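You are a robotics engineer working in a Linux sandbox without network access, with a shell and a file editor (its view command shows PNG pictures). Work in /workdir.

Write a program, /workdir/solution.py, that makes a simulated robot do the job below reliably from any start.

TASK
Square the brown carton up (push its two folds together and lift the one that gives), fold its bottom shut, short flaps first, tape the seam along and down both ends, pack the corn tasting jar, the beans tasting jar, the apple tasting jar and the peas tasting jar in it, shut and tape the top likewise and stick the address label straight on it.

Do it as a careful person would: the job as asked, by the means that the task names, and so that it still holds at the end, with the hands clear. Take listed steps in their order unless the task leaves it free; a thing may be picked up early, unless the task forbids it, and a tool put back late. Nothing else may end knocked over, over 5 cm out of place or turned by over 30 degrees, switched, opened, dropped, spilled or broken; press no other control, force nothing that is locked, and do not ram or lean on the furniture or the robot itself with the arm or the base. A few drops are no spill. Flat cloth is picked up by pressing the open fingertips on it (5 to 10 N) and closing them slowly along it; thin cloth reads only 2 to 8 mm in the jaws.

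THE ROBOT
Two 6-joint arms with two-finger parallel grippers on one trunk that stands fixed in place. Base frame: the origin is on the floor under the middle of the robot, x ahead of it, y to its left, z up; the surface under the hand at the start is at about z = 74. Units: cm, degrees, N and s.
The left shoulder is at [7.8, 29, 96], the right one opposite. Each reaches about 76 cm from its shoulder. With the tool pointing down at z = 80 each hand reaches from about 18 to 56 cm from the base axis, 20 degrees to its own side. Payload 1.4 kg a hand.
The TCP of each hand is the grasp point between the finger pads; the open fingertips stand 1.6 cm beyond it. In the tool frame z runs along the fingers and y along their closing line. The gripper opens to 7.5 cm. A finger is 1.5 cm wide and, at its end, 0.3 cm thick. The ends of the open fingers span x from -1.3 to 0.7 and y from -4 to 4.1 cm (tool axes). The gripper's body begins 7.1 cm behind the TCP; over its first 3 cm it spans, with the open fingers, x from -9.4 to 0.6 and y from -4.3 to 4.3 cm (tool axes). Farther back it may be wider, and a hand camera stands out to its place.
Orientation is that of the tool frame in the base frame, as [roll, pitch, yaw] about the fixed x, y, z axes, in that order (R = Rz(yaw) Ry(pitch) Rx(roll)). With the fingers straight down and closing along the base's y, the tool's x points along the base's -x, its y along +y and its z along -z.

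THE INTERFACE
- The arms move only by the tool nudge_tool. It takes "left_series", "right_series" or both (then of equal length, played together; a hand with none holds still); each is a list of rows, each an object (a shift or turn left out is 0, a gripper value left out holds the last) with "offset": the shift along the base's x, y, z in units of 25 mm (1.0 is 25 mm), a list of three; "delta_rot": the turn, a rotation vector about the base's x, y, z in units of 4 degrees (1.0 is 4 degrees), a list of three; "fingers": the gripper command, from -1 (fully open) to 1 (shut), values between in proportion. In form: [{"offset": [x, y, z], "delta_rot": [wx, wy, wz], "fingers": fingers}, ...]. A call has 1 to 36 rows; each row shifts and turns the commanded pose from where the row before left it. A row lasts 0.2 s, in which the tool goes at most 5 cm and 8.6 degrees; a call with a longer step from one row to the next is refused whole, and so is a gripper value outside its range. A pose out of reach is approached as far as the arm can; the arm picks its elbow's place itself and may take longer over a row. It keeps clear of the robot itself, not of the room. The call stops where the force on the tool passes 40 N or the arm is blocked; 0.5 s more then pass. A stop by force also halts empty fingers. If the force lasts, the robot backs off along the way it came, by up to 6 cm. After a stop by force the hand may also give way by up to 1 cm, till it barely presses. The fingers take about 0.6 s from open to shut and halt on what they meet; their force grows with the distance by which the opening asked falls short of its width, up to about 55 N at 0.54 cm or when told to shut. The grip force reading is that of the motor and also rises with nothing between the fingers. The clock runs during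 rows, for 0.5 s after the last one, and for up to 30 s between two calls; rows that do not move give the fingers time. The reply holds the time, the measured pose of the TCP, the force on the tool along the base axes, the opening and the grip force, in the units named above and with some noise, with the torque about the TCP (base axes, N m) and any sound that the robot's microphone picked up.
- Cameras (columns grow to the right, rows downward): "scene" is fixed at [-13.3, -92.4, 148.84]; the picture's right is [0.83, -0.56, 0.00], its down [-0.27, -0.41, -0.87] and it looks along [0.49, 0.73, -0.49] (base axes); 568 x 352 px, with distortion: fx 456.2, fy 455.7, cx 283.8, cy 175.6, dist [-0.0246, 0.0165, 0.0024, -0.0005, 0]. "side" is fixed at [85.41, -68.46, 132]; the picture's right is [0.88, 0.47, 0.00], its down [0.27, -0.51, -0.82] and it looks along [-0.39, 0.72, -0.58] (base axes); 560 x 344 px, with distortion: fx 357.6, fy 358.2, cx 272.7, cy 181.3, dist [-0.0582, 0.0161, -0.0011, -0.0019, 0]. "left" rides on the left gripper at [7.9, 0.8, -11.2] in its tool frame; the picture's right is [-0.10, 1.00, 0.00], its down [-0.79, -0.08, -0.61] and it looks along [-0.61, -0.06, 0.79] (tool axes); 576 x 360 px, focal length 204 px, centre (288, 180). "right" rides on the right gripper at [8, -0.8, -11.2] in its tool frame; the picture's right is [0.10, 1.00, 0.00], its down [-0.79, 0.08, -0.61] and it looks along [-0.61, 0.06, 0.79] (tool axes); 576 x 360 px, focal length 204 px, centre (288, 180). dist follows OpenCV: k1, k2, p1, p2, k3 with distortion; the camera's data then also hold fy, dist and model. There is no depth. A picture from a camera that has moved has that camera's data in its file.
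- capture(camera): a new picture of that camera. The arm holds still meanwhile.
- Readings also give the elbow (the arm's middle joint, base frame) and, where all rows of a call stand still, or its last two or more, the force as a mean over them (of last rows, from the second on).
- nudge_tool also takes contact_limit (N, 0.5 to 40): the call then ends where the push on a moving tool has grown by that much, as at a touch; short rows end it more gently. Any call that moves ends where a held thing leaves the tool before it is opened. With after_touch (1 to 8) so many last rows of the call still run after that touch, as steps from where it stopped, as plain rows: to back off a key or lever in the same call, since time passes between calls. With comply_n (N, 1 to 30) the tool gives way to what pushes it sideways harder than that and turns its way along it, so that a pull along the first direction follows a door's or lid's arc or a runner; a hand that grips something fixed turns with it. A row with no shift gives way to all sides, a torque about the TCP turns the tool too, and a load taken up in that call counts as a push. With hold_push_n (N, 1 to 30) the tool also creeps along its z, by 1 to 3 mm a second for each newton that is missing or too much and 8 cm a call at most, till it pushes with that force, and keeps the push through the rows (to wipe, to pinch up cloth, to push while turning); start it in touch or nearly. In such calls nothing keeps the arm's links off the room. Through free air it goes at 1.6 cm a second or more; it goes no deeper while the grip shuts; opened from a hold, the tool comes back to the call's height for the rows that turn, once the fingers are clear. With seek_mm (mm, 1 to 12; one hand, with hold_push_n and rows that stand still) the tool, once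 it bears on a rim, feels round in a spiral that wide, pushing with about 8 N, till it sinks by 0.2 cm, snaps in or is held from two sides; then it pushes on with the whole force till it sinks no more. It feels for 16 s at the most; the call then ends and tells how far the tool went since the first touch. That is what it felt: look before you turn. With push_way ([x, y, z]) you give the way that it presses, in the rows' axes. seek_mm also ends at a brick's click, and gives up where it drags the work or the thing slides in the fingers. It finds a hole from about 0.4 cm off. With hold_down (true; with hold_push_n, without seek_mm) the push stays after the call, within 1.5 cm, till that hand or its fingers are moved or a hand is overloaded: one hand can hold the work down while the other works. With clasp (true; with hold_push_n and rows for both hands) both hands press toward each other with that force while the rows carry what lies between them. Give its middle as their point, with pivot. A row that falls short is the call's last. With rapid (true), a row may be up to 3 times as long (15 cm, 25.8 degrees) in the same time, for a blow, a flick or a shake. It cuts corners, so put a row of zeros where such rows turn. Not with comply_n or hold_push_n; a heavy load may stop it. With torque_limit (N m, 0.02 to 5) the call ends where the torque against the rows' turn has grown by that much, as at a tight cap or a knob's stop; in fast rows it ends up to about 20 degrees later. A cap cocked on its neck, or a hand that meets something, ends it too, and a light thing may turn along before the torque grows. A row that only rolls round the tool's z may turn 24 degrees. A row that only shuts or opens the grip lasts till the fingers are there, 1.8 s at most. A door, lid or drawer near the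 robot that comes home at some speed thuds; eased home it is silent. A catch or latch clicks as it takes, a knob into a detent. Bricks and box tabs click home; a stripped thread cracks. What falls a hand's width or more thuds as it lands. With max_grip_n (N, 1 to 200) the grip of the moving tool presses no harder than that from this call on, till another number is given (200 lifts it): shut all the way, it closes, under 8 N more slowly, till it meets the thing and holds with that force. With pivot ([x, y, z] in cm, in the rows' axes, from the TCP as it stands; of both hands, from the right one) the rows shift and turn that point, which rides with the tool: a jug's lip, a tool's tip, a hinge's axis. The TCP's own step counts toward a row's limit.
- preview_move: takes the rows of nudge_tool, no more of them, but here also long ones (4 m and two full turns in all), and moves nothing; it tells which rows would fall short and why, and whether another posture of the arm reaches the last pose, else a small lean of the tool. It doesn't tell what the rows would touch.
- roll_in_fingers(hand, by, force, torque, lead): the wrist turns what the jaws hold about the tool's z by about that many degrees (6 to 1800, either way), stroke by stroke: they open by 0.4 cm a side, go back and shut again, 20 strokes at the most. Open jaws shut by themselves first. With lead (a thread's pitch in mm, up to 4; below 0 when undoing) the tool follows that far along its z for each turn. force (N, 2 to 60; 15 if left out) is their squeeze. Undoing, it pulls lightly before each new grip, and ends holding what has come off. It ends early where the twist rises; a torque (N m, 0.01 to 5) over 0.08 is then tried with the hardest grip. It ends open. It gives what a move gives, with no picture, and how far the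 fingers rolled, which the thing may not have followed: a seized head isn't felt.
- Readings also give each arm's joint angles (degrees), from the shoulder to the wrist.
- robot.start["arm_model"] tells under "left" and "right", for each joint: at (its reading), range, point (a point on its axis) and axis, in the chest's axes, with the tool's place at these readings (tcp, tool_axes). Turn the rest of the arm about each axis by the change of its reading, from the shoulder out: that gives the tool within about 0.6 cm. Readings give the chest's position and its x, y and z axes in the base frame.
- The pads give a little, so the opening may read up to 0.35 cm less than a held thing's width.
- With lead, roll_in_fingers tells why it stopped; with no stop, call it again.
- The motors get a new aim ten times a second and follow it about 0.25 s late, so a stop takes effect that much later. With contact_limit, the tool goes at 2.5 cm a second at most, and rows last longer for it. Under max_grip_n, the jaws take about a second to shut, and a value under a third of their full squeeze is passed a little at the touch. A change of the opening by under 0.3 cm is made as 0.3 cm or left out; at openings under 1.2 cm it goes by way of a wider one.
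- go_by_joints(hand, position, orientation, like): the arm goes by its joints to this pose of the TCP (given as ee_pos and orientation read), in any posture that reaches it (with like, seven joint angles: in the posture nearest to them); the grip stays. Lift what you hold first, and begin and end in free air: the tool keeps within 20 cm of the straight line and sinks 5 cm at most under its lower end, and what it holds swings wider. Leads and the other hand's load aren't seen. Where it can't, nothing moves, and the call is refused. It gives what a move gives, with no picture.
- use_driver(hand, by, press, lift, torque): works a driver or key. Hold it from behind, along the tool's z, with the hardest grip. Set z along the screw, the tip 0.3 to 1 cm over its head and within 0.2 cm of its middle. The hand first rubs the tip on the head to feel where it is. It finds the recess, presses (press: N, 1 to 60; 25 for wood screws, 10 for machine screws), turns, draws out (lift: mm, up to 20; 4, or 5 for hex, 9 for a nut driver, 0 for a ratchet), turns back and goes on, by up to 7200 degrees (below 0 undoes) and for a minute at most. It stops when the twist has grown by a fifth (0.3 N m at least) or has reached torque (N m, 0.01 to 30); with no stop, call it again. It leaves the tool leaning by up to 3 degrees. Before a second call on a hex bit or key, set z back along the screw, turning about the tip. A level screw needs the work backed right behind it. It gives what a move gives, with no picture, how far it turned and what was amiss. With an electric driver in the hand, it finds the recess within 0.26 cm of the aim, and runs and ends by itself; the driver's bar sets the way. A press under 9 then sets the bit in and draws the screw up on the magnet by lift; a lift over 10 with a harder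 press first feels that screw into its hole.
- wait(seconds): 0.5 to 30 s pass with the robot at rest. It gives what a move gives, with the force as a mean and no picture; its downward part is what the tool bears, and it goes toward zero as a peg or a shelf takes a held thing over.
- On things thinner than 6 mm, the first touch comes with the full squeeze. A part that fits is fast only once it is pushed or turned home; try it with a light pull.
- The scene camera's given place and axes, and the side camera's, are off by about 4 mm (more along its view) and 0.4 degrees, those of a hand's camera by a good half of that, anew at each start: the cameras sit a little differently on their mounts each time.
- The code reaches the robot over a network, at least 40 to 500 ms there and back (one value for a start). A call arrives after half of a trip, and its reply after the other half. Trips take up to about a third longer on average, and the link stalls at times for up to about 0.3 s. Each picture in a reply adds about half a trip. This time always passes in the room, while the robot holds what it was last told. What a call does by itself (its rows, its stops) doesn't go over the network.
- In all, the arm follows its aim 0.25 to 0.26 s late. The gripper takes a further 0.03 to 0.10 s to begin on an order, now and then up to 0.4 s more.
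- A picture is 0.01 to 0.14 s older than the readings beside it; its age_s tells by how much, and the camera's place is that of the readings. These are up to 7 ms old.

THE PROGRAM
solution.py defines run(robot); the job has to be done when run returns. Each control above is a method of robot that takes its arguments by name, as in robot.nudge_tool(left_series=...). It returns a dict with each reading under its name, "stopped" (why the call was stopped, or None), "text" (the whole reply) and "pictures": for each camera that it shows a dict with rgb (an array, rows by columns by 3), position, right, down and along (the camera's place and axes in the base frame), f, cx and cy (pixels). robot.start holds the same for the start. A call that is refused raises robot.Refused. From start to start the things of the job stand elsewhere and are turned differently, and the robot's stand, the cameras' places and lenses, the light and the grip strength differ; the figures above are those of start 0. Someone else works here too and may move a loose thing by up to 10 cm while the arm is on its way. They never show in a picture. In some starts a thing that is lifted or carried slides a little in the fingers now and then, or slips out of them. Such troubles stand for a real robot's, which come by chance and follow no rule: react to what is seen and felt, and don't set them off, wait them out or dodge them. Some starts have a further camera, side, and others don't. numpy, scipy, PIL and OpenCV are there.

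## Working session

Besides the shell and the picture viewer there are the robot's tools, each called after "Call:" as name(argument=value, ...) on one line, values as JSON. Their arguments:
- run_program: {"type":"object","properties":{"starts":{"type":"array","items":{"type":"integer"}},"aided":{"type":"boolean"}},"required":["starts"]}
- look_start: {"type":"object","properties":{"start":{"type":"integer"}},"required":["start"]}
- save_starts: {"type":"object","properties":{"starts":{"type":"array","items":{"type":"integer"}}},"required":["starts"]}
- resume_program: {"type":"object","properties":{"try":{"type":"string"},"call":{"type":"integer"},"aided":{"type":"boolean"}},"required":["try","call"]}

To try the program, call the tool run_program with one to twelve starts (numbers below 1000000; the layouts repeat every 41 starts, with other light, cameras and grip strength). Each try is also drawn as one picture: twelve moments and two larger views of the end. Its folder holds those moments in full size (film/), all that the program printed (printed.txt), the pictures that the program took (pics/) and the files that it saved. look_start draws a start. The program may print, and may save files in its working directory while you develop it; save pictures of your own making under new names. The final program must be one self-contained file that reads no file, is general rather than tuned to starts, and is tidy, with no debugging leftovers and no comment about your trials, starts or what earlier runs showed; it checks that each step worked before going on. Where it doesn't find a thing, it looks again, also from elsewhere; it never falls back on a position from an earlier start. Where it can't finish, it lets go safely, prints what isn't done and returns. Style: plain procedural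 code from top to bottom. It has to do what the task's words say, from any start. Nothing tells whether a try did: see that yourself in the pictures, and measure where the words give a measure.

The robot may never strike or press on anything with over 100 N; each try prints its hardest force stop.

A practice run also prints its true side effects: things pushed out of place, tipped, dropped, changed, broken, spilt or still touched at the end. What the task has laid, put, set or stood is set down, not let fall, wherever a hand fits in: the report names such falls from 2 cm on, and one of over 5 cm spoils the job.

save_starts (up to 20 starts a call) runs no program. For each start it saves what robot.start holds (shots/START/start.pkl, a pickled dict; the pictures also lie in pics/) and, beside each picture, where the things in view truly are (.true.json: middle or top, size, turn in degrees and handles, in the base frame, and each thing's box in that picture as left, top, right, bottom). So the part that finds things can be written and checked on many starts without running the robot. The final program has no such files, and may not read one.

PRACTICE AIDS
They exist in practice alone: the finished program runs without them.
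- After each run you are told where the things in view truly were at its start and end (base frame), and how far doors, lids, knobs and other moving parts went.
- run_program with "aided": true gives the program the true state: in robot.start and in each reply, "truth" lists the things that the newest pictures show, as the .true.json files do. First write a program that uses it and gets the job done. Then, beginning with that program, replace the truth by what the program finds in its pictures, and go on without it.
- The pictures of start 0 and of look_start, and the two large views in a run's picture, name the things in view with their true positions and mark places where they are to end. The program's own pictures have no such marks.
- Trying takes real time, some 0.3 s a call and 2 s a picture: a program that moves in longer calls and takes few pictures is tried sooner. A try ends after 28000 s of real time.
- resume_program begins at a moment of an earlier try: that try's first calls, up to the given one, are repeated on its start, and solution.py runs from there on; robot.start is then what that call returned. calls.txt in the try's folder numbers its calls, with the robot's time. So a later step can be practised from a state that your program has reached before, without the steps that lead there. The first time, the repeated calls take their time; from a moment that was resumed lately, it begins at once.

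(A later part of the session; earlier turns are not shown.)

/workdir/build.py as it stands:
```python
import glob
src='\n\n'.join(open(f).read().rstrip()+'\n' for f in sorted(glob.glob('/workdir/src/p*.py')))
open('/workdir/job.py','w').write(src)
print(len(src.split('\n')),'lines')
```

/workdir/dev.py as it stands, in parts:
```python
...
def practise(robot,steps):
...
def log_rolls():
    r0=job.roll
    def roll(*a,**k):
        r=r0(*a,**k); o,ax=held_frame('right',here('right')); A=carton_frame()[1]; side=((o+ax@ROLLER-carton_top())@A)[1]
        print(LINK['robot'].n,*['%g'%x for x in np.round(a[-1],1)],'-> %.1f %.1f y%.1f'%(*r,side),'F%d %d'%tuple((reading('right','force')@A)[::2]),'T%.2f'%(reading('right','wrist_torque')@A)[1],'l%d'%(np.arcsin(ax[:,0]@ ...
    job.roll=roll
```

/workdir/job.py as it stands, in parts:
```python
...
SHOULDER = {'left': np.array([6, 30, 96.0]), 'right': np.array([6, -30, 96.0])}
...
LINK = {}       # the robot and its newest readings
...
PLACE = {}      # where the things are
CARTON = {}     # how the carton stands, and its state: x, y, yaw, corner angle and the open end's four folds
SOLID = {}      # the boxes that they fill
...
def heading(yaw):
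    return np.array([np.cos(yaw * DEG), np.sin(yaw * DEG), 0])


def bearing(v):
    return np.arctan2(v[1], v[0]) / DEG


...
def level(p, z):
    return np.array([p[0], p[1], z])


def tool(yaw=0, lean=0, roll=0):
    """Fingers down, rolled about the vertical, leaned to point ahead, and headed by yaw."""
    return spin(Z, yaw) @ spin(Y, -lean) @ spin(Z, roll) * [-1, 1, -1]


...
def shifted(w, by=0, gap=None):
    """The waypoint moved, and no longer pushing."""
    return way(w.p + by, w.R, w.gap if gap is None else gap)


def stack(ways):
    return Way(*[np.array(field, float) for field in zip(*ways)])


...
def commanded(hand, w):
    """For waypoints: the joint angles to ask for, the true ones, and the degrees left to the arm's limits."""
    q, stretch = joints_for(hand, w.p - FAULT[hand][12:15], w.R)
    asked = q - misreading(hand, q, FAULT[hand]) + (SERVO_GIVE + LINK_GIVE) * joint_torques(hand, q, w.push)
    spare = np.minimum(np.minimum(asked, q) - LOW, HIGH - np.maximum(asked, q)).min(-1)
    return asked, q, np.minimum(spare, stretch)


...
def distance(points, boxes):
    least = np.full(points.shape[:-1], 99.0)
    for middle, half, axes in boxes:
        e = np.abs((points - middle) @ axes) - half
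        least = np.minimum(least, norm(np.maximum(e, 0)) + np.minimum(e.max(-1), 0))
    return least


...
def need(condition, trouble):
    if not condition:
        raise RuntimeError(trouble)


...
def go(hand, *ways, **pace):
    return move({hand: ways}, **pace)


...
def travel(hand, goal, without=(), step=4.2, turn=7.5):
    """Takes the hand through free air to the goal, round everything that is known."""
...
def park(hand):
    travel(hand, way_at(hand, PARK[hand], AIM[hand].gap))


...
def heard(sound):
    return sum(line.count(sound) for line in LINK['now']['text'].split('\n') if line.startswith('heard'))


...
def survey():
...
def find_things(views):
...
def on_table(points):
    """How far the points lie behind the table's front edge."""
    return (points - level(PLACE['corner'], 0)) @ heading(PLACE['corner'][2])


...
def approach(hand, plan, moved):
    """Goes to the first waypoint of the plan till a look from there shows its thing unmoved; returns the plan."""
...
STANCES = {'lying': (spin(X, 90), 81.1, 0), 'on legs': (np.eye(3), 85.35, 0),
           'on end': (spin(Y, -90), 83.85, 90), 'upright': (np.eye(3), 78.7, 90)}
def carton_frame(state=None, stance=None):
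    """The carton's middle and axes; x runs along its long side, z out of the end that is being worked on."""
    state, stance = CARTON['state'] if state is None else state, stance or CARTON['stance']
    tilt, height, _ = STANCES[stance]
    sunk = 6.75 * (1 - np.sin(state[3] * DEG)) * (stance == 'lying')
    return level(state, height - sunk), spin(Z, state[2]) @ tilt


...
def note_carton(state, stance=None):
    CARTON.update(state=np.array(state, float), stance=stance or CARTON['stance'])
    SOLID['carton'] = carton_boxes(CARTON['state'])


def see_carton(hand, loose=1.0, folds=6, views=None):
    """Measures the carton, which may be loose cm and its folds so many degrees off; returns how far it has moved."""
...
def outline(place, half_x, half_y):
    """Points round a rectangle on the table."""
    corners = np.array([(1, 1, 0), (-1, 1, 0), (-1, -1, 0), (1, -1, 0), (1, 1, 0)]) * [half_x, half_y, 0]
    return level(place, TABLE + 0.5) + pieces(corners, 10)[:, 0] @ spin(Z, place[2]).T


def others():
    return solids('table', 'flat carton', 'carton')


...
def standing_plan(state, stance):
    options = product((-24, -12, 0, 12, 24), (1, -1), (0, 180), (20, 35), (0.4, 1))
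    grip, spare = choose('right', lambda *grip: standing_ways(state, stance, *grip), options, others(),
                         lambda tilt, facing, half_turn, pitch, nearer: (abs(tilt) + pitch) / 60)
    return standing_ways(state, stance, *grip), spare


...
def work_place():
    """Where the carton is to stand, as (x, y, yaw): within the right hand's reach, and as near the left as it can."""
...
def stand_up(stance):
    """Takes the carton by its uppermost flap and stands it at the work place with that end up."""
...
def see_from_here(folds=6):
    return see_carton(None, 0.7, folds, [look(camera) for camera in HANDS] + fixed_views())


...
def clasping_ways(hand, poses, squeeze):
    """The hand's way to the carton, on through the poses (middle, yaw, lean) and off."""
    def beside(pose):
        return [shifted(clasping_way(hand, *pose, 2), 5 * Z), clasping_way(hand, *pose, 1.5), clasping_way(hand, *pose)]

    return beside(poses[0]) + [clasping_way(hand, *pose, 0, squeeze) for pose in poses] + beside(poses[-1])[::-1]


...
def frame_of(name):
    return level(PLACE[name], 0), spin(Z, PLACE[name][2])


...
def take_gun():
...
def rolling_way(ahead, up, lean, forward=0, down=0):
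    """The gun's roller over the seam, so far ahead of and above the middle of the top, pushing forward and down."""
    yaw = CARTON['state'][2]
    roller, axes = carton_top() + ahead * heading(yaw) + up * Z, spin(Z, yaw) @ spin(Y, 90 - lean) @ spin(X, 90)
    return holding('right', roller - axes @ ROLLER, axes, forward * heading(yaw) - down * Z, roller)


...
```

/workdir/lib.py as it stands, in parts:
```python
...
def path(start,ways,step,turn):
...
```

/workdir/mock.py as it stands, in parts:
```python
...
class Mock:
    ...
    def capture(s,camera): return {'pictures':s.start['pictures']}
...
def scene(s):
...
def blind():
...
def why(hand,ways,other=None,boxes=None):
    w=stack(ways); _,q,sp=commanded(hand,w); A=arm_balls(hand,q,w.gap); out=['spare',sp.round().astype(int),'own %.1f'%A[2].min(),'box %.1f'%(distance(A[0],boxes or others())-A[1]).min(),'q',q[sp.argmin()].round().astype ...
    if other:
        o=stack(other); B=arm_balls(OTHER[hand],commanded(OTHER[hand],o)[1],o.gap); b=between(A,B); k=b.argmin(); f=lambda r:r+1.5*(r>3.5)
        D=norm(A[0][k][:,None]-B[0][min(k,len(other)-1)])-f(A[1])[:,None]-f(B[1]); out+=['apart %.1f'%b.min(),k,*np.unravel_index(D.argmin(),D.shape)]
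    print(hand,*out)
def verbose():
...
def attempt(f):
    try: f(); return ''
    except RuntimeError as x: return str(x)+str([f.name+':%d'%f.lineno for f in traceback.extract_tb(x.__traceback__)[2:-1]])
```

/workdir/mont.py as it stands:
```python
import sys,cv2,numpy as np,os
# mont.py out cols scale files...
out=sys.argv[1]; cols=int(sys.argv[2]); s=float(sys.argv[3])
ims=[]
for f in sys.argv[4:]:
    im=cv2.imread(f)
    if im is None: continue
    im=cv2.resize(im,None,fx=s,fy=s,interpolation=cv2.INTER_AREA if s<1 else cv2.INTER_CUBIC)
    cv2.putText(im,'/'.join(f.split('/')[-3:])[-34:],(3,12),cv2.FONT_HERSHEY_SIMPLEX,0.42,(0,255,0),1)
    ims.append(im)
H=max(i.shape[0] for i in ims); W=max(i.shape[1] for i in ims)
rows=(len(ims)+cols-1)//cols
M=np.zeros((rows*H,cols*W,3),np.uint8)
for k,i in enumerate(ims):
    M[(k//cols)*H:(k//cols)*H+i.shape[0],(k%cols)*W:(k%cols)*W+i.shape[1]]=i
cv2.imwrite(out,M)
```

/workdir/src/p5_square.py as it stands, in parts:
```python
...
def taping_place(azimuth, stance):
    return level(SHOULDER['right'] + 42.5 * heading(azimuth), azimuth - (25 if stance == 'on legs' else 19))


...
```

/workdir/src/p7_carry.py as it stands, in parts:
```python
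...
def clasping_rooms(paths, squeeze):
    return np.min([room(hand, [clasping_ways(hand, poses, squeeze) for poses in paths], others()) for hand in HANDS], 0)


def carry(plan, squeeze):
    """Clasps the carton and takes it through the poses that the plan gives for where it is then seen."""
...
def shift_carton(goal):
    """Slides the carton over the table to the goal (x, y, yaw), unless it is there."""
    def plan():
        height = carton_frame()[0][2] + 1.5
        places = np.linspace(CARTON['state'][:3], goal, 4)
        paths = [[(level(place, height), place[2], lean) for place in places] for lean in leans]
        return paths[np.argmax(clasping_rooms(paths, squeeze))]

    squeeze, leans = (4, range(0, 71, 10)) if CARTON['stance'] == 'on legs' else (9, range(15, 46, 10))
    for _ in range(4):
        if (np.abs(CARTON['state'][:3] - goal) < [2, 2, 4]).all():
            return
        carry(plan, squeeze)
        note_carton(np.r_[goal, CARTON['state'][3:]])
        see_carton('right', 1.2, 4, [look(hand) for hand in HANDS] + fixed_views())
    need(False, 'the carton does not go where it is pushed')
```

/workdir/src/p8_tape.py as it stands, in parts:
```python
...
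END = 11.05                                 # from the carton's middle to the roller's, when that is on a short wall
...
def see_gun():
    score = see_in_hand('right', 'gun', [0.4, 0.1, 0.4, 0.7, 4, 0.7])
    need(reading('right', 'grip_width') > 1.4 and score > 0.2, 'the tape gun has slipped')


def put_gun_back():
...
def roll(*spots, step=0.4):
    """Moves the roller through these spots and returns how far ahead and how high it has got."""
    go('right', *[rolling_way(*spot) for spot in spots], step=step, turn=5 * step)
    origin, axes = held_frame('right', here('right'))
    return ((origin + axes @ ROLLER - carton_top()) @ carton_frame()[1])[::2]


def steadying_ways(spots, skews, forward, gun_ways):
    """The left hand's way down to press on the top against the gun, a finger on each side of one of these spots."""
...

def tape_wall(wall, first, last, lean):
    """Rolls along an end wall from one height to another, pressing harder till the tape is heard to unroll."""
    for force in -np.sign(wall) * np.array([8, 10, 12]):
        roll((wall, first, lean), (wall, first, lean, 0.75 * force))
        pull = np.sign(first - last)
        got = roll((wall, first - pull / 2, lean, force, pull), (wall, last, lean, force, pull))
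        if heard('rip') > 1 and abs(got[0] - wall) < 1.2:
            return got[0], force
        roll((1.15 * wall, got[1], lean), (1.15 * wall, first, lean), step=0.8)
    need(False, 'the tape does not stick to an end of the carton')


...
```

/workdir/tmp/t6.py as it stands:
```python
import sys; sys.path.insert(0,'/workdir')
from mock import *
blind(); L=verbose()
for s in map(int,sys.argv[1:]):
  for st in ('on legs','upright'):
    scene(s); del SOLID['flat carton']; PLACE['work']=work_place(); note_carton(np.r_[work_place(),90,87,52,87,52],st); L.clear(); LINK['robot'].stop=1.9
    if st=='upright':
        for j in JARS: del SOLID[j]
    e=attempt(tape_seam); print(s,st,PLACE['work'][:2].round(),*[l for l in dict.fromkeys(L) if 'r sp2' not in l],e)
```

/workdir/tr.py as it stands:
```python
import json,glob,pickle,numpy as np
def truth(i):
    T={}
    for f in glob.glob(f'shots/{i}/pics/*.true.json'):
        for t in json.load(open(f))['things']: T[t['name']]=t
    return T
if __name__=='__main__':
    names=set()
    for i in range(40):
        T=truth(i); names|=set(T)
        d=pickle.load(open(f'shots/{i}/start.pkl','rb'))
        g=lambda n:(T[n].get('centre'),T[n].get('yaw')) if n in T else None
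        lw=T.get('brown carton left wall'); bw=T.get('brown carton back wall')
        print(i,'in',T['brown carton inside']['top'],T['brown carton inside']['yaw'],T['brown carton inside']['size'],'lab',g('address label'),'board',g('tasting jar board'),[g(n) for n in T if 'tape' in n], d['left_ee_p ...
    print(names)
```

```bash
cd /workdir && cat > tmp/t7.py <<'E'
import sys; sys.path.insert(0,'/workdir')
from mock import *
blind(); L=verbose()
scene(9); del SOLID['flat carton']; PLACE['work']=work_place(); note_carton(np.r_[work_place(),90,87,52,87,52],'on legs'); LINK['robot'].stop=1.9; take_gun()
near=[(-END,-1.8,52),(-END,-6.4,52,10,1),(-END,-2.5,52,10,1),(-END+1,1,52,-1.5,6),(-END+2.5,1,52,-1.5,9),(-END,-6.4,35,9,1),(-END-2.5,-6,33),(-END-2.5,5,30)]
far=[(END+3,4,24),(END+3,-5.7,17),(END,-5.7,17,-10,-1),(END,-1,17,-10,-1),(END-1,2,21,-3),(7.5,1.2,21,-1.5,11)]
for st in ('on legs','upright'):
  print(st)
  for r in (42.5,44,45.5):
    o=[]
    for d in (-35,-30,-25,-20,-15,-10,-5):
        note_carton(np.r_[level(SHOULDER['right']+r*heading(25),25+d),90,90,90,90,90],st)
        f=lambda L:(lambda sp:'%d(%d)'%(sp.min(),sp.argmin()))(commanded('right',stack([rolling_way(*a) for a in L]))[2])
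        o.append('%d:%s/%s'%(d,f(near),f(far)))
    print(r,*o)
    print([commanded('right',rolling_way(*near[k]))[0].round().astype(int).tolist() for k in (1,3)])
E
python3 tmp/t7.py
```

```text
on legs
42.5 -35:-9(7)/1(2) -30:0(1)/8(2) -25:1(1)/16(3) -20:7(1)/2(0) -15:3(7)/-20(3) -10:-12(7)/-29(0) -5:-23(7)/-45(0)
[[-21, 2, 138, 75, 16, -16], [-19, -5, 127, 99, 25, -4]]
44 -35:-9(7)/0(2) -30:0(1)/7(2) -25:2(1)/9(0) -20:7(1)/-5(0) -15:8(7)/-22(0) -10:-7(7)/-38(0) -5:-20(7)/-54(0)
[[-18, 3, 136, 70, 14, -10], [-16, -4, 125, 94, 23, 3]]
45.5 -35:-9(7)/0(2) -30:0(7)/6(2) -25:3(1)/1(0) -20:7(1)/-14(0) -15:13(7)/-30(0) -10:-3(7)/-47(0) -5:-17(7)/-63(0)
[[-15, 3, 134, 65, 13, -4], [-14, -3, 123, 89, 22, 9]]
upright
42.5 -35:-15(1)/1(3) -30:-15(1)/8(2) -25:-12(1)/16(2) -20:-5(1)/19(3) -15:7(1)/5(3) -10:3(7)/-10(3) -5:-8(7)/-26(3)
[[-21, 16, 143, 56, 16, -16], [-19, 2, 137, 82, 25, -4]]
44 -35:-12(1)/0(2) -30:-12(1)/7(2) -25:-10(1)/15(3) -20:-4(1)/17(1) -15:7(1)/0(1) -10:7(7)/-18(3) -5:-5(7)/-32(1)
[[-18, 15, 142, 52, 14, -10], [-16, 3, 135, 77, 23, 3]]
45.5 -35:-9(7)/0(3) -30:-9(1)/6(2) -25:-7(1)/13(2) -20:-2(1)/8(1) -15:7(1)/-9(1) -10:10(1)/-26(1) -5:-2(7)/-42(1)
[[-15, 15, 140, 47, 13, -4], [-14, 3, 133, 72, 22, 9]]
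```

```bash
cd /workdir && cat > tmp/t7.py <<'E'
import sys; sys.path.insert(0,'/workdir')
from mock import *
blind(); L=verbose()
near=[(-END,-1.8,51),(-END,-6.2,50,9,1),(-END,-2.5,51,9,1),(-END+1,1,51,-1.5,6),(-END+2.5,1,51,-1.5,9),(-END,-6.2,35,9,1),(-END-2.5,-6,33),(-END-2.5,4,38)]
far=[(END+2.5,3,26),(END+2.5,-5.7,18),(END,-5.7,18,-9,-1),(END,-1,18,-9,-1),(END-1,2,23,-3),(7.5,1.2,23,-1.5,11),(-4,1.2,30,-1.5,14)]
for gl in (30,38,46):
  def gun_grip():
    origin, axes = frame_of('gun')
    at = way(origin + axes @ [-6, -1.85, 76.1], axes @ tool(0, gl), 4.9)
    return [shifted(at, 9 * Z), at]
  job.gun_grip=gun_grip
  scene(9); del SOLID['flat carton']; PLACE['work']=work_place(); note_carton(np.r_[work_place(),90,87,52,87,52],'on legs'); LINK['robot'].stop=1.9; take_gun()
  for st in ('on legs','upright'):
   for r in (41,43,45):
    o=[]
    for d in (-40,-35,-30,-25,-20,-15,-10,-5):
        note_carton(np.r_[level(SHOULDER['right']+r*heading(25),25+d),90,90,90,90,90],st)
        f=lambda L:(lambda sp:'%d(%d)'%(sp.min(),sp.argmin()))(commanded('right',stack([rolling_way(*a) for a in L]))[2])
        o.append('%d:%s/%s'%(d,f(near),f(far)))
    print(gl,st[:2],r,*o)
E
python3 tmp/t7.py
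```

```text
30 on 41 -40:-18(6)/-9(6) -35:-10(6)/-2(6) -30:0(7)/7(6) -25:3(1)/18(6) -20:10(1)/8(3) -15:0(7)/-6(3) -10:-16(7)/-26(3) -5:-26(7)/-33(3)
30 on 43 -40:-17(6)/-10(6) -35:-9(6)/-3(6) -30:0(7)/5(6) -25:4(1)/16(6) -20:9(1)/6(3) -15:10(7)/-14(3) -10:-8(7)/-24(3) -5:-21(7)/-34(1)
30 on 45 -40:-16(6)/-10(6) -35:-9(6)/-3(6) -30:0(6)/4(6) -25:5(1)/14(6) -20:10(1)/1(3) -15:15(0)/-15(3) -10:0(7)/-31(1) -5:-16(7)/-47(1)
30 up 41 -40:-18(6)/-9(6) -35:-14(1)/-2(6) -30:-14(1)/7(6) -25:-11(1)/18(6) -20:-3(1)/23(2) -15:10(1)/11(3) -10:0(7)/-2(3) -5:-10(7)/-19(3)
30 up 43 -40:-17(6)/-10(6) -35:-12(1)/-3(6) -30:-12(1)/5(6) -25:-9(1)/16(6) -20:-2(1)/22(3) -15:9(1)/9(3) -10:7(7)/-7(3) -5:-5(7)/-24(3)
30 up 45 -40:-16(6)/-10(6) -35:-9(6)/-3(6) -30:-8(1)/4(6) -25:-6(1)/14(6) -20:0(1)/19(1) -15:9(1)/2(1) -10:11(2)/-15(3) -5:0(7)/-31(1)
38 on 41 -40:-20(7)/-8(6) -35:-12(7)/-1(6) -30:-1(7)/7(6) -25:6(1)/16(3) -20:10(1)/6(3) -15:6(7)/-4(3) -10:-9(7)/-24(3) -5:-19(7)/-28(3)
38 on 43 -40:-18(6)/-9(6) -35:-11(7)/-2(6) -30:-1(7)/6(6) -25:6(1)/14(3) -20:10(1)/3(3) -15:15(7)/-13(3) -10:0(7)/-21(3) -5:-13(7)/-28(3)
38 on 45 -40:-17(6)/-9(6) -35:-9(6)/-2(6) -30:-1(7)/5(6) -25:7(1)/11(3) -20:10(1)/-2(3) -15:17(1)/-14(3) -10:6(7)/-27(1) -5:-6(7)/-41(1)
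38 up 41 -40:-20(7)/-8(6) -35:-12(7)/-1(6) -30:-9(1)/7(6) -25:-8(1)/17(6) -20:-4(1)/22(3) -15:4(1)/13(3) -10:5(7)/2(3) -5:-4(7)/-9(3)
38 up 43 -40:-18(6)/-9(6) -35:-11(7)/-2(6) -30:-9(1)/6(6) -25:-8(1)/15(6) -20:-3(1)/21(3) -15:4(1)/10(3) -10:14(7)/-1(3) -5:1(7)/-20(3)
38 up 45 -40:-17(6)/-9(6) -35:-9(6)/-2(6) -30:-7(1)/5(6) -25:-6(1)/13(6) -20:-2(1)/18(3) -15:5(1)/6(1) -10:15(1)/-13(3) -5:8(7)/-23(1)
46 on 41 -40:-26(7)/-9(6) -35:-17(7)/-1(6) -30:-6(7)/6(6) -25:7(0)/11(3) -20:12(1)/4(3) -15:10(7)/-5(3) -10:-2(7)/-22(3) -5:-13(7)/-26(3)
46 on 43 -40:-23(7)/-9(6) -35:-14(7)/-2(6) -30:-4(7)/5(6) -25:7(7)/9(3) -20:11(1)/0(3) -15:16(1)/-17(3) -10:5(7)/-20(3) -5:-6(7)/-26(3)
46 on 45 -40:-20(7)/-9(6) -35:-12(7)/-2(6) -30:-3(7)/4(6) -25:7(7)/5(3) -20:12(1)/-11(3) -15:16(1)/-15(3) -10:12(7)/-26(3) -5:0(7)/-38(3)
46 up 41 -40:-26(7)/-9(6) -35:-17(7)/-1(6) -30:-6(7)/6(6) -25:-5(1)/15(6) -20:-3(1)/20(3) -15:2(1)/13(3) -10:10(1)/5(3) -5:1(7)/-4(3)
46 up 43 -40:-23(7)/-9(6) -35:-14(7)/-2(6) -30:-5(1)/5(6) -25:-5(1)/13(6) -20:-3(1)/19(3) -15:1(1)/10(3) -10:10(1)/1(3) -5:8(7)/-12(3)
46 up 45 -40:-20(7)/-9(6) -35:-12(7)/-2(6) -30:-4(1)/4(6) -25:-4(1)/12(6) -20:-2(1)/16(3) -15:2(1)/6(3) -10:10(1)/-8(3) -5:15(7)/-16(1)
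```

```bash
cd /workdir && python3 - <<'E'
s=open('tmp/t7.py').read()
s=s.replace("(-END-2.5,4,38)","(-END-2.5,4,48)").replace("(END+2.5,3,26)","(END+2.5,3,36)").replace("(END,-1,18,-9,-1),(END-1,2,23,-3),(7.5,1.2,23,-1.5,11),(-4,1.2,30,-1.5,14)","(END,-1,28,-9,-1),(END-1,2,30,-3),(5,1.2,28,-1.5,14),(-4,1.2,40,-1.5,14),(END,-3.5,22,-9,-1)").replace("(30,38,46)","(30,)").replace("(-40,-35,-30,-25,-20,-15,-10,-5)","(-30,-25,-20,-15,-10,-5,0,5)").replace("(41,43,45)","(39,41,43)")
open('tmp/t7.py','w').write(s)
E
python3 tmp/t7.py
```

```text
30 on 39 -30:-1(7)/7(6) -25:4(1)/19(6) -20:4(7)/20(2) -15:-22(7)/8(2) -10:-31(7)/-4(2) -5:-34(7)/-19(1) 0:-37(7)/-36(2) 5:-39(7)/-42(7)
30 on 41 -30:0(7)/5(6) -25:3(1)/16(6) -20:10(1)/19(2) -15:-5(7)/6(2) -10:-22(7)/-10(1) -5:-30(7)/-28(2) 0:-34(7)/-35(1) 5:-37(7)/-48(1)
30 on 43 -30:0(6)/4(6) -25:4(1)/14(6) -20:9(1)/14(1) -15:10(7)/-2(1) -10:-12(7)/-18(1) -5:-24(7)/-34(1) 0:-30(7)/-49(1) 5:-35(7)/-62(1)
30 up 39 -30:-15(1)/7(6) -25:-10(1)/19(6) -20:-1(1)/22(3) -15:-5(7)/20(6) -10:-14(7)/10(2) -5:-17(7)/-2(2) 0:-20(7)/-18(1) 5:-23(7)/-35(2)
30 up 41 -30:-14(1)/5(6) -25:-11(1)/16(6) -20:-3(1)/22(3) -15:10(7)/20(2) -10:-5(7)/8(2) -5:-13(7)/-10(1) 0:-18(7)/-27(2) 5:-22(7)/-34(7)
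30 up 43 -30:-12(1)/4(6) -25:-9(1)/14(6) -20:-2(1)/22(3) -15:9(1)/15(1) -10:3(7)/-1(1) -5:-8(7)/-18(1) 0:-15(7)/-33(1) 5:-20(7)/-47(1)
```

```bash
cd /workdir && python3 - <<'E'
s=open('src/p5_square.py').read()
s=s.replace("42.5 * heading(azimuth), azimuth - (25 if stance == 'on legs' else 19))","42 * heading(azimuth), azimuth - (21 if stance == 'on legs' else 13.5))")
open('src/p5_square.py','w').write(s)
s=open('src/p7_carry.py').read()
s=s.replace("< [2, 2, 4]","< [1.5, 1.5, 2.5]")
open('src/p7_carry.py','w').write(s)
s=open('src/p8_tape.py').read()
a=s.index('def tape_wall')
s=s[:a]+'''def tape_wall(wall, first, last):
    """Rolls along an end wall from one (height, lean) to another, pressing harder till the tape is heard to unroll."""
    down = np.sign(first[0] - last[0])
    for force in -np.sign(wall) * np.array([8, 10, 12]):
        roll((wall, *first), (wall, *first, 0.75 * force))
        ahead, _ = roll((wall, first[0] - down / 2, first[1], force, down), (wall, *last, force, down))
        if heard('rip') > 1 and abs(ahead - wall) < 1.2:
            return ahead, force
        roll((wall, *last), (1.15 * wall, *last), (1.15 * wall, *first), step=0.8)
    need(False, 'the tape does not stick to an end of the carton')


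def tape_far_end():
    """Sticks the tape on the far wall and rolls it up and over the rim; returns how far ahead that wall is felt."""
    roll((END + 2.5, -1, 28), (END + 2, -5.7, 19), step=1.5)
    wall, force = tape_wall(END, (-5.7, 17), (-1.3, 24))
    for up in np.arange(-0.9, 1.6, 0.35):
        ahead, height = roll((END, up, 25, 0.8 * force, -1))
        if wall - ahead > 0.3:
            break
    over = height + 1.8 - np.sqrt(1.44 - (1.2 - np.clip(wall - ahead, 0, 1.2)) ** 2)
    for lift in (0.2, 0.6, 1.0):
        if roll((wall - 1, over + lift, 26, -3), (wall - 2.3, over + lift, 26, -2, 6))[0] < wall - 1.3:
            return wall
    need(False, 'the tape gun does not get over the carton\\'s rim')


def tape_near_end(wall):
    """Rolls the tape over the near rim and down the wall, and tips the gun till its blade cuts."""
    over = roll((wall + 2.5, 1.2, 51, -1.5, 9))[1]
    roll((wall + 1, over, 51, -1.5, 6))
    over = np.clip(over, 0.5, 1.7)
    wall, force = tape_wall(wall, (over - 3, 52), (over - 7.3, 50))
    for lean in range(44, 25, -3):
        roll((wall, over - 7.2, lean, 0.9 * force, 1))
        if heard('snap'):
            roll((wall, over - 7, lean), (wall - 2.5, over - 7, lean - 4), (wall - 2.5, 2, 28), step=1)
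            return
    need(False, 'the tape is not cut')


def tape_seam():
    shift_carton(taping_place(bearing(PLACE['work'] - SHOULDER['right']), CARTON['stance']))
    take_gun()
    first = [rolling_way(END + 2.5, 3.5, 33), rolling_way(END, -5, 17, -8), rolling_way(5, 1.2, 24, 0, 14)]
    steady = approach('left', lambda: steadying_ways(product((-3, -4.5, -6), [0]), range(-50, 1, 10), 3, first), see_from_here)
    go('left', *steady[1:], step=0.5)
    note_carton(np.r_[CARTON['state'][:4], [90] * 4])
    travel('right', rolling_way(END + 2.5, 3.5, 33), step=3)
    see_gun()
    see_from_here(2)
    wall = tape_far_end() - 2 * END
    roll((7.5, 1.2, 25, -1.5, 11), (5, 1.2, 24, -1.5, 14))
    go('left', *steady[1::-1], step=1.2)
    park('left')
    roll((-4, 1.2, 36, -1.5, 14), (-6, 1.2, 51, -1.5, 9))
    last = [rolling_way(-6, 1.2, 51), rolling_way(-END, -5, 51, 8), rolling_way(-END, -5, 30, 8)]
    steady = steadying_ways(product((1, 3, 5), (0, 2, 4)), range(-80, 1, 10), -3, last)
    travel('left', steady[0])
    go('left', steady[1], step=1.5)
    go('left', steady[2], step=0.35)
    tape_near_end(wall)
    go('left', *steady[1::-1], step=1.2)
    park('left')
    put_gun_back()
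'''
open('src/p8_tape.py','w').write(s)
E
python3 build.py; python3 tmp/t6.py 1 9 19 21 34 | cut -c1-220
```

```text
1642 lines
1 on legs [ 44. -14.] cl6:3.1 l(-3,0,-20,50)2.3 l(3,4,-80,60)1.6 
1 upright [ 44. -14.] cl1:1.2 l(-3,0,-20,50)2.3 l(5,4,-70,35)2.5 
9 on legs [ 42. -10.] cl4:4.6 l(-3,0,-20,50)2.3 l(5,4,-40,30)2.2 
9 upright [ 42. -10.] cl1:5.8 l(-3,0,0,50)2.4 l(3,4,-20,20)1.9 
19 on legs [ 46. -19.] cl5:2.8 l(-3,0,-20,50)2.3 l(3,4,-80,60)1.6 
19 upright [ 46. -19.] cl2:-0.2 l(-3,0,-20,50)2.3 l(5,4,-60,45)1.7 
21 on legs [ 46. -23.] cl5:3.8 l(-3,0,-30,55)2.4 l(5,4,-60,65)2.1 
21 upright [ 46. -23.] cl3:4.6 l(-3,0,-20,55)2.8 l(3,4,-80,60)1.6 
34 on legs [ 46. -20.] cl5:3.8 l(-3,0,-20,50)1.8 l(3,4,-80,65)1.7 
34 upright [ 46. -20.] cl3:4.1 l(-3,0,-20,50)2.3 l(3,4,-80,60)1.6 
```

```bash
cd /workdir && cat >> src/p7_carry.py <<'E'


def tipping_poses(goal, lean):
    """The carton's way up, round by a quarter turn that brings its open end toward the robot, and down at the goal."""
    now, landing = CARTON['state'][:3], STANCES['on end'][1]
    turning = [(level(place, 90.5 - 3 * t ** 3), place[2], lean - 90 * t)
               for t, place in zip(np.linspace(0, 1, 7), np.linspace(now, goal, 7))]
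    return [(carton_frame()[0], now[2], lean)] + turning + [(level(goal, landing + up), goal[2], lean - 90) for up in (2, 0.1)]


def tipping_plan():
    """Where to set the carton on its end so that the right hand can take it on, and how to lean the hands."""
    now, best = CARTON['state'][:3], (-99, None)
    options = [(now + shift, lean) for shift in product((-3, 0, 3, 6), (-4, 0, 4, 8), (-20, -10, 0, 10)) for lean in (75, 90, 105)]
    feet = np.array([outline(goal - 3.3 * heading(goal[2]), 8.1, 7.1) for goal, _ in options])
    rooms = np.minimum(clasping_rooms([tipping_poses(*option) for option in options], 8), distance(feet, others()).min(1) - 1)
    for k in np.argsort(-rooms)[:30]:
        if rooms[k] > best[0]:
            best = max(best, (min(rooms[k], standing_plan(np.r_[options[k][0], 90], 'on end')[1]), k))
    return options[best[1]]


def turn_over():
    goal, lean = tipping_plan()
    carry(lambda: tipping_poses(goal, lean), 8)
    note_carton(np.r_[goal, 90, np.zeros(4)], 'on end')
    park('left')
    see_carton('right', 2, 3)
    stand_up('upright')
E
python3 build.py; cat > tmp/t8.py <<'E'
import sys; sys.path.insert(0,'/workdir')
from mock import *
blind(); L=verbose()
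for s in map(int,sys.argv[1:]):
    scene(s); del SOLID['flat carton']; PLACE['work']=work_place(); note_carton(np.r_[taping_place(bearing(PLACE['work'] - SHOULDER['right']),'on legs'),90,90,90,90,90],'on legs'); LINK['robot'].stop=1.9
    t=time.time(); g=tipping_plan(); t=time.time()-t; L.clear(); job.tipping_plan=lambda:g
    e=attempt(turn_over); print(s,'%.0fs'%t,g[0].round(),g[1],*dict.fromkeys(L),e)
E
python3 tmp/t8.py 0 1 9 19 21 34
```

```text
1671 lines
0 1s [ 40. -15.   6.] 75 r(0,68,0)2.2 r(12,1,0,35,0.4)3.4 r(0,68,40)3.1 
1 1s [ 42. -10.   2.] 75 r(0,55,0)2.0 r(12,1,0,20,0.4)3.1 r(0,68,40)3.4 
9 1s [39. -5. -1.] 75 r(0,55,0)2.0 r(12,1,0,20,0.4)4.2 r(0,68,40)2.9 
19 1s [ 44. -11.   4.] 75 !carry:1453 l sp-8 own5.8 ap12.7 a place is out of the left hand's reach['carry:1453', 'move:343', 'send:71', 'send:308']
21 1s [ 44. -15. -11.] 90 a place is out of the right hand's reach['carry:1447', 'travel:409']
34 1s [ 44. -12.   3.] 75 !carry:1453 l sp-10 own5.4 ap12.7 a place is out of the left hand's reach['carry:1453', 'move:343', 'send:71', 'send:308']
```

```bash
cd /workdir && cat > tmp/t7.py <<'E'
import sys; sys.path.insert(0,'/workdir')
from mock import *
blind()
for s in (9,19,21):
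    scene(s); del SOLID['flat carton']; PLACE['work']=work_place(); note_carton(np.r_[taping_place(bearing(PLACE['work'] - SHOULDER['right']),'on legs'),90,90,90,90,90],'on legs')
    g=tipping_plan(); print(s,CARTON['state'][:3],g)
    for l in (75,90):
      for h in HANDS: why(h,clasping_ways(h,tipping_poses(g[0],l),8))
for y in (-5,-15,-25):
  scene(9); del SOLID['flat carton']; PLACE['work']=work_place()
  print(y,[[round(standing_plan(np.r_[x,y,yaw,90],'on end')[1],1) for yaw in (-30,-15,0,15)] for x in (32,36,40)])
E
python3 tmp/t7.py | sed 's/np.float64//g'
```

```text
9 [42.37 -9.    9.  ] (array([39.37, -5.  , -1.  ]), 75)
left spare [37 30 33 30 41 48 58 64 48 31 13 16 19 19 20 11] own 6.8 box 2.6 q [24 49 64 77 74 23]
right spare [21 12 12 12 21 31 43 57 49 33 18 21 24 24 24 15] own 7.7 box 9.7 q [ 10  25 155 -76  80   0]
left spare [ 3 -7 -5 -6  5 39 46 55 66 50 33 37 40 40 41 31] own 1.4 box 4.2 q [ 53  45 140 -95 141   0]
right spare [ -8 -24 -24 -24  -8  19  29  41  54  52  37  40  44  44  44  34] own 3.3 box 9.5 q [  10   45  157 -111   80    0]
19 [ 46.57 -19.13  -6.  ] (array([ 43.57, -11.13,   4.  ]), 75)
left spare [48 40 42 40 48 63 70 54 35 14 -8 -1  2  2  9 -2] own 5.8 box 0.2 q [30 77 14 96 72 35]
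right spare [21 12 12 12 21 32 46 62 45 25  5  8 11 11 11  1] own 7.4 box 10.7 q [ 4 55 53 87 79  0]
left spare [19 11 13 12 20 47 61 69 57 40 25 28 32 32 33 24] own 7.7 box 0.2 q [ 49  52 114 -76 122   0]
right spare [ -8 -24 -24 -24  -8  21  32  46  61  47  28  31  34  34  34  24] own 3.4 box 10.7 q [  -5   45  157 -111   80    0]
21 [ 47.36 -22.71 -11.  ] (array([ 44.36, -14.71, -11.  ]), 90)
left spare [ 52  45  46  45  53  68  55  24  -6 -35 -61 -58 -56 -56 -52 -58] own 5.3 box -1.3 q [33 78 14 98 74 22]
right spare [21 12 12 12 21 31 44 57 48 31 15 18 21 21 21 12] own 7.6 box 11.6 q [-3 44 73 76 77  8]
left spare [ 24  18  19  19  26  51  69  65  35   5 -23 -20 -17 -17 -13 -21] own 5.6 box -2.4 q [34 76 14 86 80 24]
right spare [ -8 -24 -24 -24  -8  20  29  42  55  51  34  38  41  41  41  31] own 3.1 box 11.3 q [ -10   45  157 -111   80    0]
-5 [[(2.7), (2.2), (2.3), (2.3)], [(3.2), (3.2), (2.4), (2.1)], [(2.3), (3.6), (4.2), (1.9)]]
-15 [[(2.5), (2.0), (2.1), (1.9)], [(2.7), (3.4), (1.5), (2.3)], [(3.5), (3.8), (1.8), (2.7)]]
-25 [[(0.3), (-1.2), (-2.5), (-2.3)], [(2.1), (2.1), (0.3), (2.2)], [(3.5), (3.7), (2.3), (2.9)]]
```

```bash
cd /workdir && python3 - <<'E'
s=open('src/p7_carry.py').read()
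s=s.replace("product((-3, 0, 3, 6), (-4, 0, 4, 8), (-20, -10, 0, 10)) for lean in (75, 90, 105)]","product(range(-12, 1, 2), (-3, 0, 3, 6), (-15, 0, 10))\n               for lean in (70, 76, 82) if on_table(level(now + shift, 0)) > 8]")
open('src/p7_carry.py','w').write(s)
E
python3 build.py; python3 tmp/t8.py 0 1 9 19 20 21 34 37; cat > solution.py <<'E'
import sys; sys.path.insert(0,'/workdir')
from dev import *
def run(robot):
    log_rolls()
    practise(robot,[('found',lambda:find_things(survey())),('squared',square_up),('stood',lambda:stand_up('on legs')),('short',fold_short_flaps),('folded',fold_long_flaps),
      ('taped',tape_seam),('turned',turn_over)])
E
```

```text
1672 lines
0 0s [ 39. -14.   6.] 76 r(0,68,0)2.3 r(12,1,0,35,0.4)3.4 r(0,68,40)3.1 
1 1s [ 33. -14.   2.] 70 r(0,68,0)2.9 r(12,1,0,35,0.4)2.4 r(0,68,40)3.4 
9 2s [32. -6.  9.] 70 r(0,68,0)2.5 r(12,1,0,35,0.4)2.5 r(0,68,40)2.9 
19 1s [ 35. -16.   4.] 70 r(0,68,0)2.9 r(12,1,0,35,0.4)3.0 r(0,68,40)3.5 
20 0s [ 41. -11.   2.] 76 r(0,55,0)2.0 r(12,1,0,20,0.4)2.7 r(0,68,40)3.4 
21 1s [ 35. -17.  -1.] 70 !carry:1453 l sp1 own6.6 ap12.7 r(0,68,0)2.9 r(12,1,0,35,0.4)2.9 r(0,68,40)3.3 
34 1s [ 39. -14.   3.] 70 !carry:1453 l sp2 own6.7 ap12.7 r(0,68,0)2.4 r(12,1,0,20,0.4)1.7 r(0,68,40)3.5 
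37 1s [ 39. -17.   3.] 76 r(0,68,0)2.6 r(12,1,0,35,0.4)3.2 r(0,68,40)3.5 
```

Call:
resume_program(try="098_start9", call=186, aided=true)

```text
start 9: the program ran to its end; ended at 402 s after 64 calls; force stops 0; side effects: gift front bottom is still touched; gift gun is still touched; picture: runs/108_start9/film.png
truly, at the start (base frame, cm): corn tasting jar middle [33.4, 30.4, 77.9], turned -100.0 degrees; brown carton inside top [35.9, -7.3, 81.1], turned -117.0 degrees; beans tasting jar middle [31.9, 21.5, 77.9], turned -100.0 degrees; apple tasting jar middle [41.9, 28.9, 77.9], turned -100.0 degrees; peas tasting jar middle [40.4, 20.1, 77.9], turned -100.0 degrees; address label middle [51.4, 14.8, 81.5], turned -93.0 degrees; brown carton left bottom flap middle [33.9, -3.1, 74.8], turned to 0.0 degrees (shut 90.0, open 0.0); brown carton front bottom flap middle [32.3, -5.4, 74.2], turned to 0.0 degrees (shut 90.0, open 0.0); brown carton left wall middle [40.7, -6.6, 74.8], turned to 2.0 degrees (shut 90.0, open 0.0); brown carton back bottom flap middle [26.1, -17.4, 75.0], turned to 0.0 degrees (shut 90.0, open 0.0); brown carton right bottom flap middle [25.2, -20.1, 74.4], turned to -0.0 degrees (shut 90.0, open 0.0); brown carton back wall middle [33.3, -21.1, 75.0], turned to 178.0 degrees (shut 90.0, open 0.0); tasting jar board middle [36.9, 25.2, 74.4], turned -100.0 degrees; brown carton left top flap middle [47.4, -10.1, 74.8], turned to 0.0 degrees (shut 90.0, open 0.0); brown carton front top flap middle [46.5, -12.7, 74.2], turned to 0.0 degrees (shut 90.0, open 0.0); brown carton right wall middle [32.0, -23.6, 74.4], turned to 2.0 degrees (shut 90.0, open 0.0)
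truly, at the end (base frame, cm): brown carton middle [40.7, -3.2, 85.4], turned -170.0 degrees; corn tasting jar middle [33.4, 30.4, 77.9], turned -100.0 degrees; brown carton inside top [41.9, -10.0, 89.3], turned -170.0 degrees; beans tasting jar middle [31.9, 21.5, 77.9], turned -100.0 degrees; apple tasting jar middle [41.9, 28.9, 77.9], turned -100.0 degrees; peas tasting jar middle [40.4, 20.1, 77.9], turned -100.0 degrees; address label middle [51.4, 14.8, 81.5], turned -93.0 degrees; brown carton front bottom flap middle [41.3, -6.6, 89.9], turned to 90.3 degrees (shut 90.0, open 0.0); brown carton left bottom flap middle [48.0, -8.9, 89.5], turned to 90.0 degrees (shut 90.0, open 0.0); red tape gun middle [20.8, -12.1, 100.2], turned 9.0 degrees; brown carton back bottom flap middle [42.5, -13.4, 89.9], turned to 90.3 degrees (shut 90.0, open 0.0); brown carton left wall middle [51.4, -8.4, 85.4], turned to 89.9 degrees (shut 90.0, open 0.0); brown carton right bottom flap middle [35.7, -11.0, 89.5], turned to 90.0 degrees (shut 90.0, open 0.0); brown carton back wall middle [43.0, -16.8, 85.4], turned to 90.1 degrees (shut 90.0, open 0.0); brown carton left top flap middle [51.4, -8.4, 77.7], turned to -0.0 degrees (shut 90.0, open 0.0); brown carton right wall middle [32.3, -11.6, 85.4], turned to 89.9 degrees (shut 90.0, open 0.0)
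truly, parts that move: brown carton left bottom flap turns from 90 (shut) to 0 (open) degrees: 0 at the start, 0 to 90 on the way, 90 at the end; brown carton front bottom flap turns from 90 (shut) to 0 (open) degrees: 0 at the start, 0 to 90.3 on the way, 90.3 at the end; brown carton left wall turns from 90 (shut) to 0 (open) degrees: 2 at the start, 2 to 89.9 on the way, 89.9 at the end; brown carton back bottom flap turns from 90 (shut) to 0 (open) degrees: 0 at the start, 0 to 90.4 on the way, 90.3 at the end; brown carton right bottom flap turns from 90 (shut) to 0 (open) degrees: -0 at the start, -0 to 90 on the way, 90 at the end; brown carton back wall turns from 90 (shut) to 0 (open) degrees: 178 at the start, 90.1 to 178 on the way, 90.1 at the end; brown carton left top flap turns from 90 (shut) to 0 (open) degrees: 0 at the start, 0 to 0 on the way, -0 at the end; brown carton front top flap turns from 90 (shut) to 0 (open) degrees: 0 at the start, 0 to 1.8 on the way, 0.6 at the end
see 0.42 n192 t288 est 37.5 -7.4 y-20 s90 85 51 86 50 | true d-0.1 -0.2 0.1 r0 0 1 s89 87 52 87 52
see 0.44 n200 t298 est 42.3 -9.1 y8 s89 85 51 86 51 | true d-0.0 -0.0 0.1 r0 0 0 s89 87 51 87 51
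see 0.52 n213 t312 est 42.2 -9.0 y9 s89 86 53 84 51 | true d0.0 -0.1 0.1 r0 0 -1 s89 87 51 87 51
see 0.41 n221 t325 est 42.3 -9.2 y7 s89 90 90 90 91 | true d-0.0 -0.1 0.1 r0 0 1 s89 90 90 90 90
222 13 -5.7 19 -> 12.8 -5.8 y-0.2 F0 -4 T0.24 l18 a0 0  
223 11 -5.7 17 -6 -> 11.6 -5.9 y-0.3 F6 -2 T-0.80 l17 a-1 0  
224 11 -1.3 24 -8 -1 -> 10.7 -1.8 y-0.1 F9 -5 T-0.92 l23 a0 0 ripripriprip 
225 11 -0.9 25 -6.4 -1 -> 10.6 -1.2 y-0.1 F4 -5 T-0.64 l23 a0 0  
226 11 -0.6 25 -6.4 -1 -> 10.7 -0.8 y-0.1 F1 -4 T-0.66 l24 a0 0  
227 11 -0.2 25 -6.4 -1 -> 10.6 -0.5 y-0.1 F3 -3 T-0.62 l24 a0 0  
228 11 0.1 25 -6.4 -1 -> 10.3 0.1 y0.2 F3 -2 T-0.54 l23 a0 0  
229 8.4 1.1 26 -2 6 -> 7.8 1.0 y0.7 F0 3 T-0.29 l24 a0 -1 rip 
230 5 1.2 24 -1.5 14 -> 5.5 1.1 y0.6 F1 8 T-0.86 l25 a0 0 ripripriprip 
234 -6 1.2 51 -1.5 9 -> -6.2 0.9 y0.5 F0 4 T-0.88 l50 a0 0 rip 
238 -8.9 1.2 51 -1.5 9 -> -9.0 0.9 y0.4 F1 3 T-0.87 l50 a0 0 rip 
239 -10.4 0.9 51 -1.5 6 -> -13.6 -2.7 y-0.2 F0 -2 T0.27 l42 a-1 0  
240 -11.4 -2.1 52 6 -> -11.8 -2.9 y-0.2 F-4 -4 T1.00 l50 a0 0 rip 
241 -11.4 -6.4 50 8 1 -> -11.8 -6.9 y-0.1 F-5 -3 T1.14 l49 a0 0 rip 
242 -13.1 -2.1 52 -> -13.4 -2.8 y-0.3 F0 -2 T0.37 l51 a0 0  
243 -11.4 -2.1 52 7.5 -> -11.7 -2.7 y-0.3 F-5 -4 T1.13 l51 a0 0 rip 
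244 -11.4 -6.4 50 10 1 -> -11.6 -6.6 y-0.1 F-6 -5 T1.31 l50 a0 0 rip 
245 -13.1 -2.1 52 -> -13.5 -2.8 y-0.2 F0 -4 T0.34 l51 a0 0  
246 -11.4 -2.1 52 9 -> -11.6 -2.4 y-0.3 F-5 -4 T1.27 l52 a0 0 rip 
247 -11.4 -6.4 50 12 1 -> -11.5 -6.6 y-0.0 F-6 -2 T1.51 l50 a0 0 rip 
248 -13.1 -2.1 52 -> -13.4 -2.7 y-0.2 F0 -5 T0.31 l51 a0 0  
FAILED taped n248 RuntimeError('the tape does not stick to an end of the carton') [('tape_near_end', 1639), ('tape_wall', 1616), ('need', 289)]
end n250 t401 est 42.3 -9.2 y7 s89 90 90 90 91 | true d-0.5 -0.8 0.0 r0 0 2 s89 90 90 90 90
```

```bash
cd /workdir && cp solution.py tmp/sol_main.py && cat > solution.py <<'E'
def run(robot):
    for c in ('right','left','side'): robot.capture(camera=c)
E
sed -n 238,245p runs/108_start9/calls.txt | tr '\n' ';'
```

```text
238 373.1 s nudge_tool;239 374.6 s nudge_tool;240 377.4 s nudge_tool;241 380.3 s nudge_tool;242 383.3 s nudge_tool;243 386.1 s nudge_tool;244 389.0 s nudge_tool;245 392.1 s nudge_tool;
```

Call:
resume_program(try="108_start9", call=241)

```text
start 9: the program ran to its end; ended at 381 s after 3 calls; force stops 0; side effects: gift front bottom is still touched; gift gun is still touched; picture: runs/109_start9/film.png
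truly, at the start (base frame, cm): corn tasting jar middle [33.4, 30.4, 77.9], turned -100.0 degrees; brown carton inside top [35.9, -7.3, 81.1], turned -117.0 degrees; beans tasting jar middle [31.9, 21.5, 77.9], turned -100.0 degrees; apple tasting jar middle [41.9, 28.9, 77.9], turned -100.0 degrees; peas tasting jar middle [40.4, 20.1, 77.9], turned -100.0 degrees; address label middle [51.4, 14.8, 81.5], turned -93.0 degrees; brown carton left bottom flap middle [33.9, -3.1, 74.8], turned to 0.0 degrees (shut 90.0, open 0.0); brown carton front bottom flap middle [32.3, -5.4, 74.2], turned to 0.0 degrees (shut 90.0, open 0.0); brown carton left wall middle [40.7, -6.6, 74.8], turned to 2.0 degrees (shut 90.0, open 0.0); brown carton back bottom flap middle [26.1, -17.4, 75.0], turned to 0.0 degrees (shut 90.0, open 0.0); brown carton right bottom flap middle [25.2, -20.1, 74.4], turned to -0.0 degrees (shut 90.0, open 0.0); brown carton back wall middle [33.3, -21.1, 75.0], turned to 178.0 degrees (shut 90.0, open 0.0); tasting jar board middle [36.9, 25.2, 74.4], turned -100.0 degrees; brown carton left top flap middle [47.4, -10.1, 74.8], turned to 0.0 degrees (shut 90.0, open 0.0); brown carton front top flap middle [46.5, -12.7, 74.2], turned to 0.0 degrees (shut 90.0, open 0.0); brown carton right wall middle [32.0, -23.6, 74.4], turned to 2.0 degrees (shut 90.0, open 0.0)
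truly, at the end (base frame, cm): brown carton middle [40.6, -3.0, 85.4], turned -170.0 degrees; corn tasting jar middle [33.4, 30.4, 77.9], turned -100.0 degrees; brown carton inside top [41.8, -9.9, 89.3], turned -170.0 degrees; beans tasting jar middle [31.9, 21.5, 77.9], turned -100.0 degrees; apple tasting jar middle [41.9, 28.9, 77.9], turned -100.0 degrees; peas tasting jar middle [40.4, 20.1, 77.9], turned -100.0 degrees; address label middle [51.4, 14.8, 81.5], turned -93.0 degrees; brown carton front bottom flap middle [41.2, -6.4, 89.9], turned to 90.3 degrees (shut 90.0, open 0.0); brown carton left bottom flap middle [48.0, -8.8, 89.5], turned to 90.0 degrees (shut 90.0, open 0.0); red tape gun middle [23.0, -11.7, 96.4], turned 8.0 degrees; brown carton back bottom flap middle [42.4, -13.3, 89.9], turned to 90.3 degrees (shut 90.0, open 0.0); brown carton left wall middle [51.4, -8.2, 85.4], turned to 89.9 degrees (shut 90.0, open 0.0); brown carton right bottom flap middle [35.7, -10.9, 89.6], turned to 90.0 degrees (shut 90.0, open 0.0); brown carton back wall middle [43.0, -16.7, 85.4], turned to 90.1 degrees (shut 90.0, open 0.0); brown carton front top flap middle [40.6, -2.8, 77.4], turned to -4.7 degrees (shut 90.0, open 0.0); brown carton left top flap middle [51.3, -8.2, 77.8], turned to -0.0 degrees (shut 90.0, open 0.0)
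truly, parts that move: brown carton left bottom flap turns from 90 (shut) to 0 (open) degrees: 0 at the start, 0 to 90 on the way, 90 at the end; brown carton front bottom flap turns from 90 (shut) to 0 (open) degrees: 0 at the start, 0 to 90.3 on the way, 90.3 at the end; brown carton left wall turns from 90 (shut) to 0 (open) degrees: 2 at the start, 2 to 89.9 on the way, 89.9 at the end; brown carton back bottom flap turns from 90 (shut) to 0 (open) degrees: 0 at the start, 0 to 90.4 on the way, 90.3 at the end; brown carton right bottom flap turns from 90 (shut) to 0 (open) degrees: -0 at the start, -0 to 90 on the way, 90 at the end; brown carton back wall turns from 90 (shut) to 0 (open) degrees: 178 at the start, 90.1 to 178 on the way, 90.1 at the end; brown carton left top flap turns from 90 (shut) to 0 (open) degrees: 0 at the start, 0 to 0 on the way, -0 at the end; brown carton front top flap turns from 90 (shut) to 0 (open) degrees: 0 at the start, -4.7 to 1.8 on the way, -4.7 at the end
```

```bash
cd /workdir && python3 mont.py tmp/m.png 2 1.1 $(ls runs/109_start9/pics/*right.png | tail -1) $(ls runs/109_start9/pics/*left.png | tail -1)
```

```text
(no output)
```

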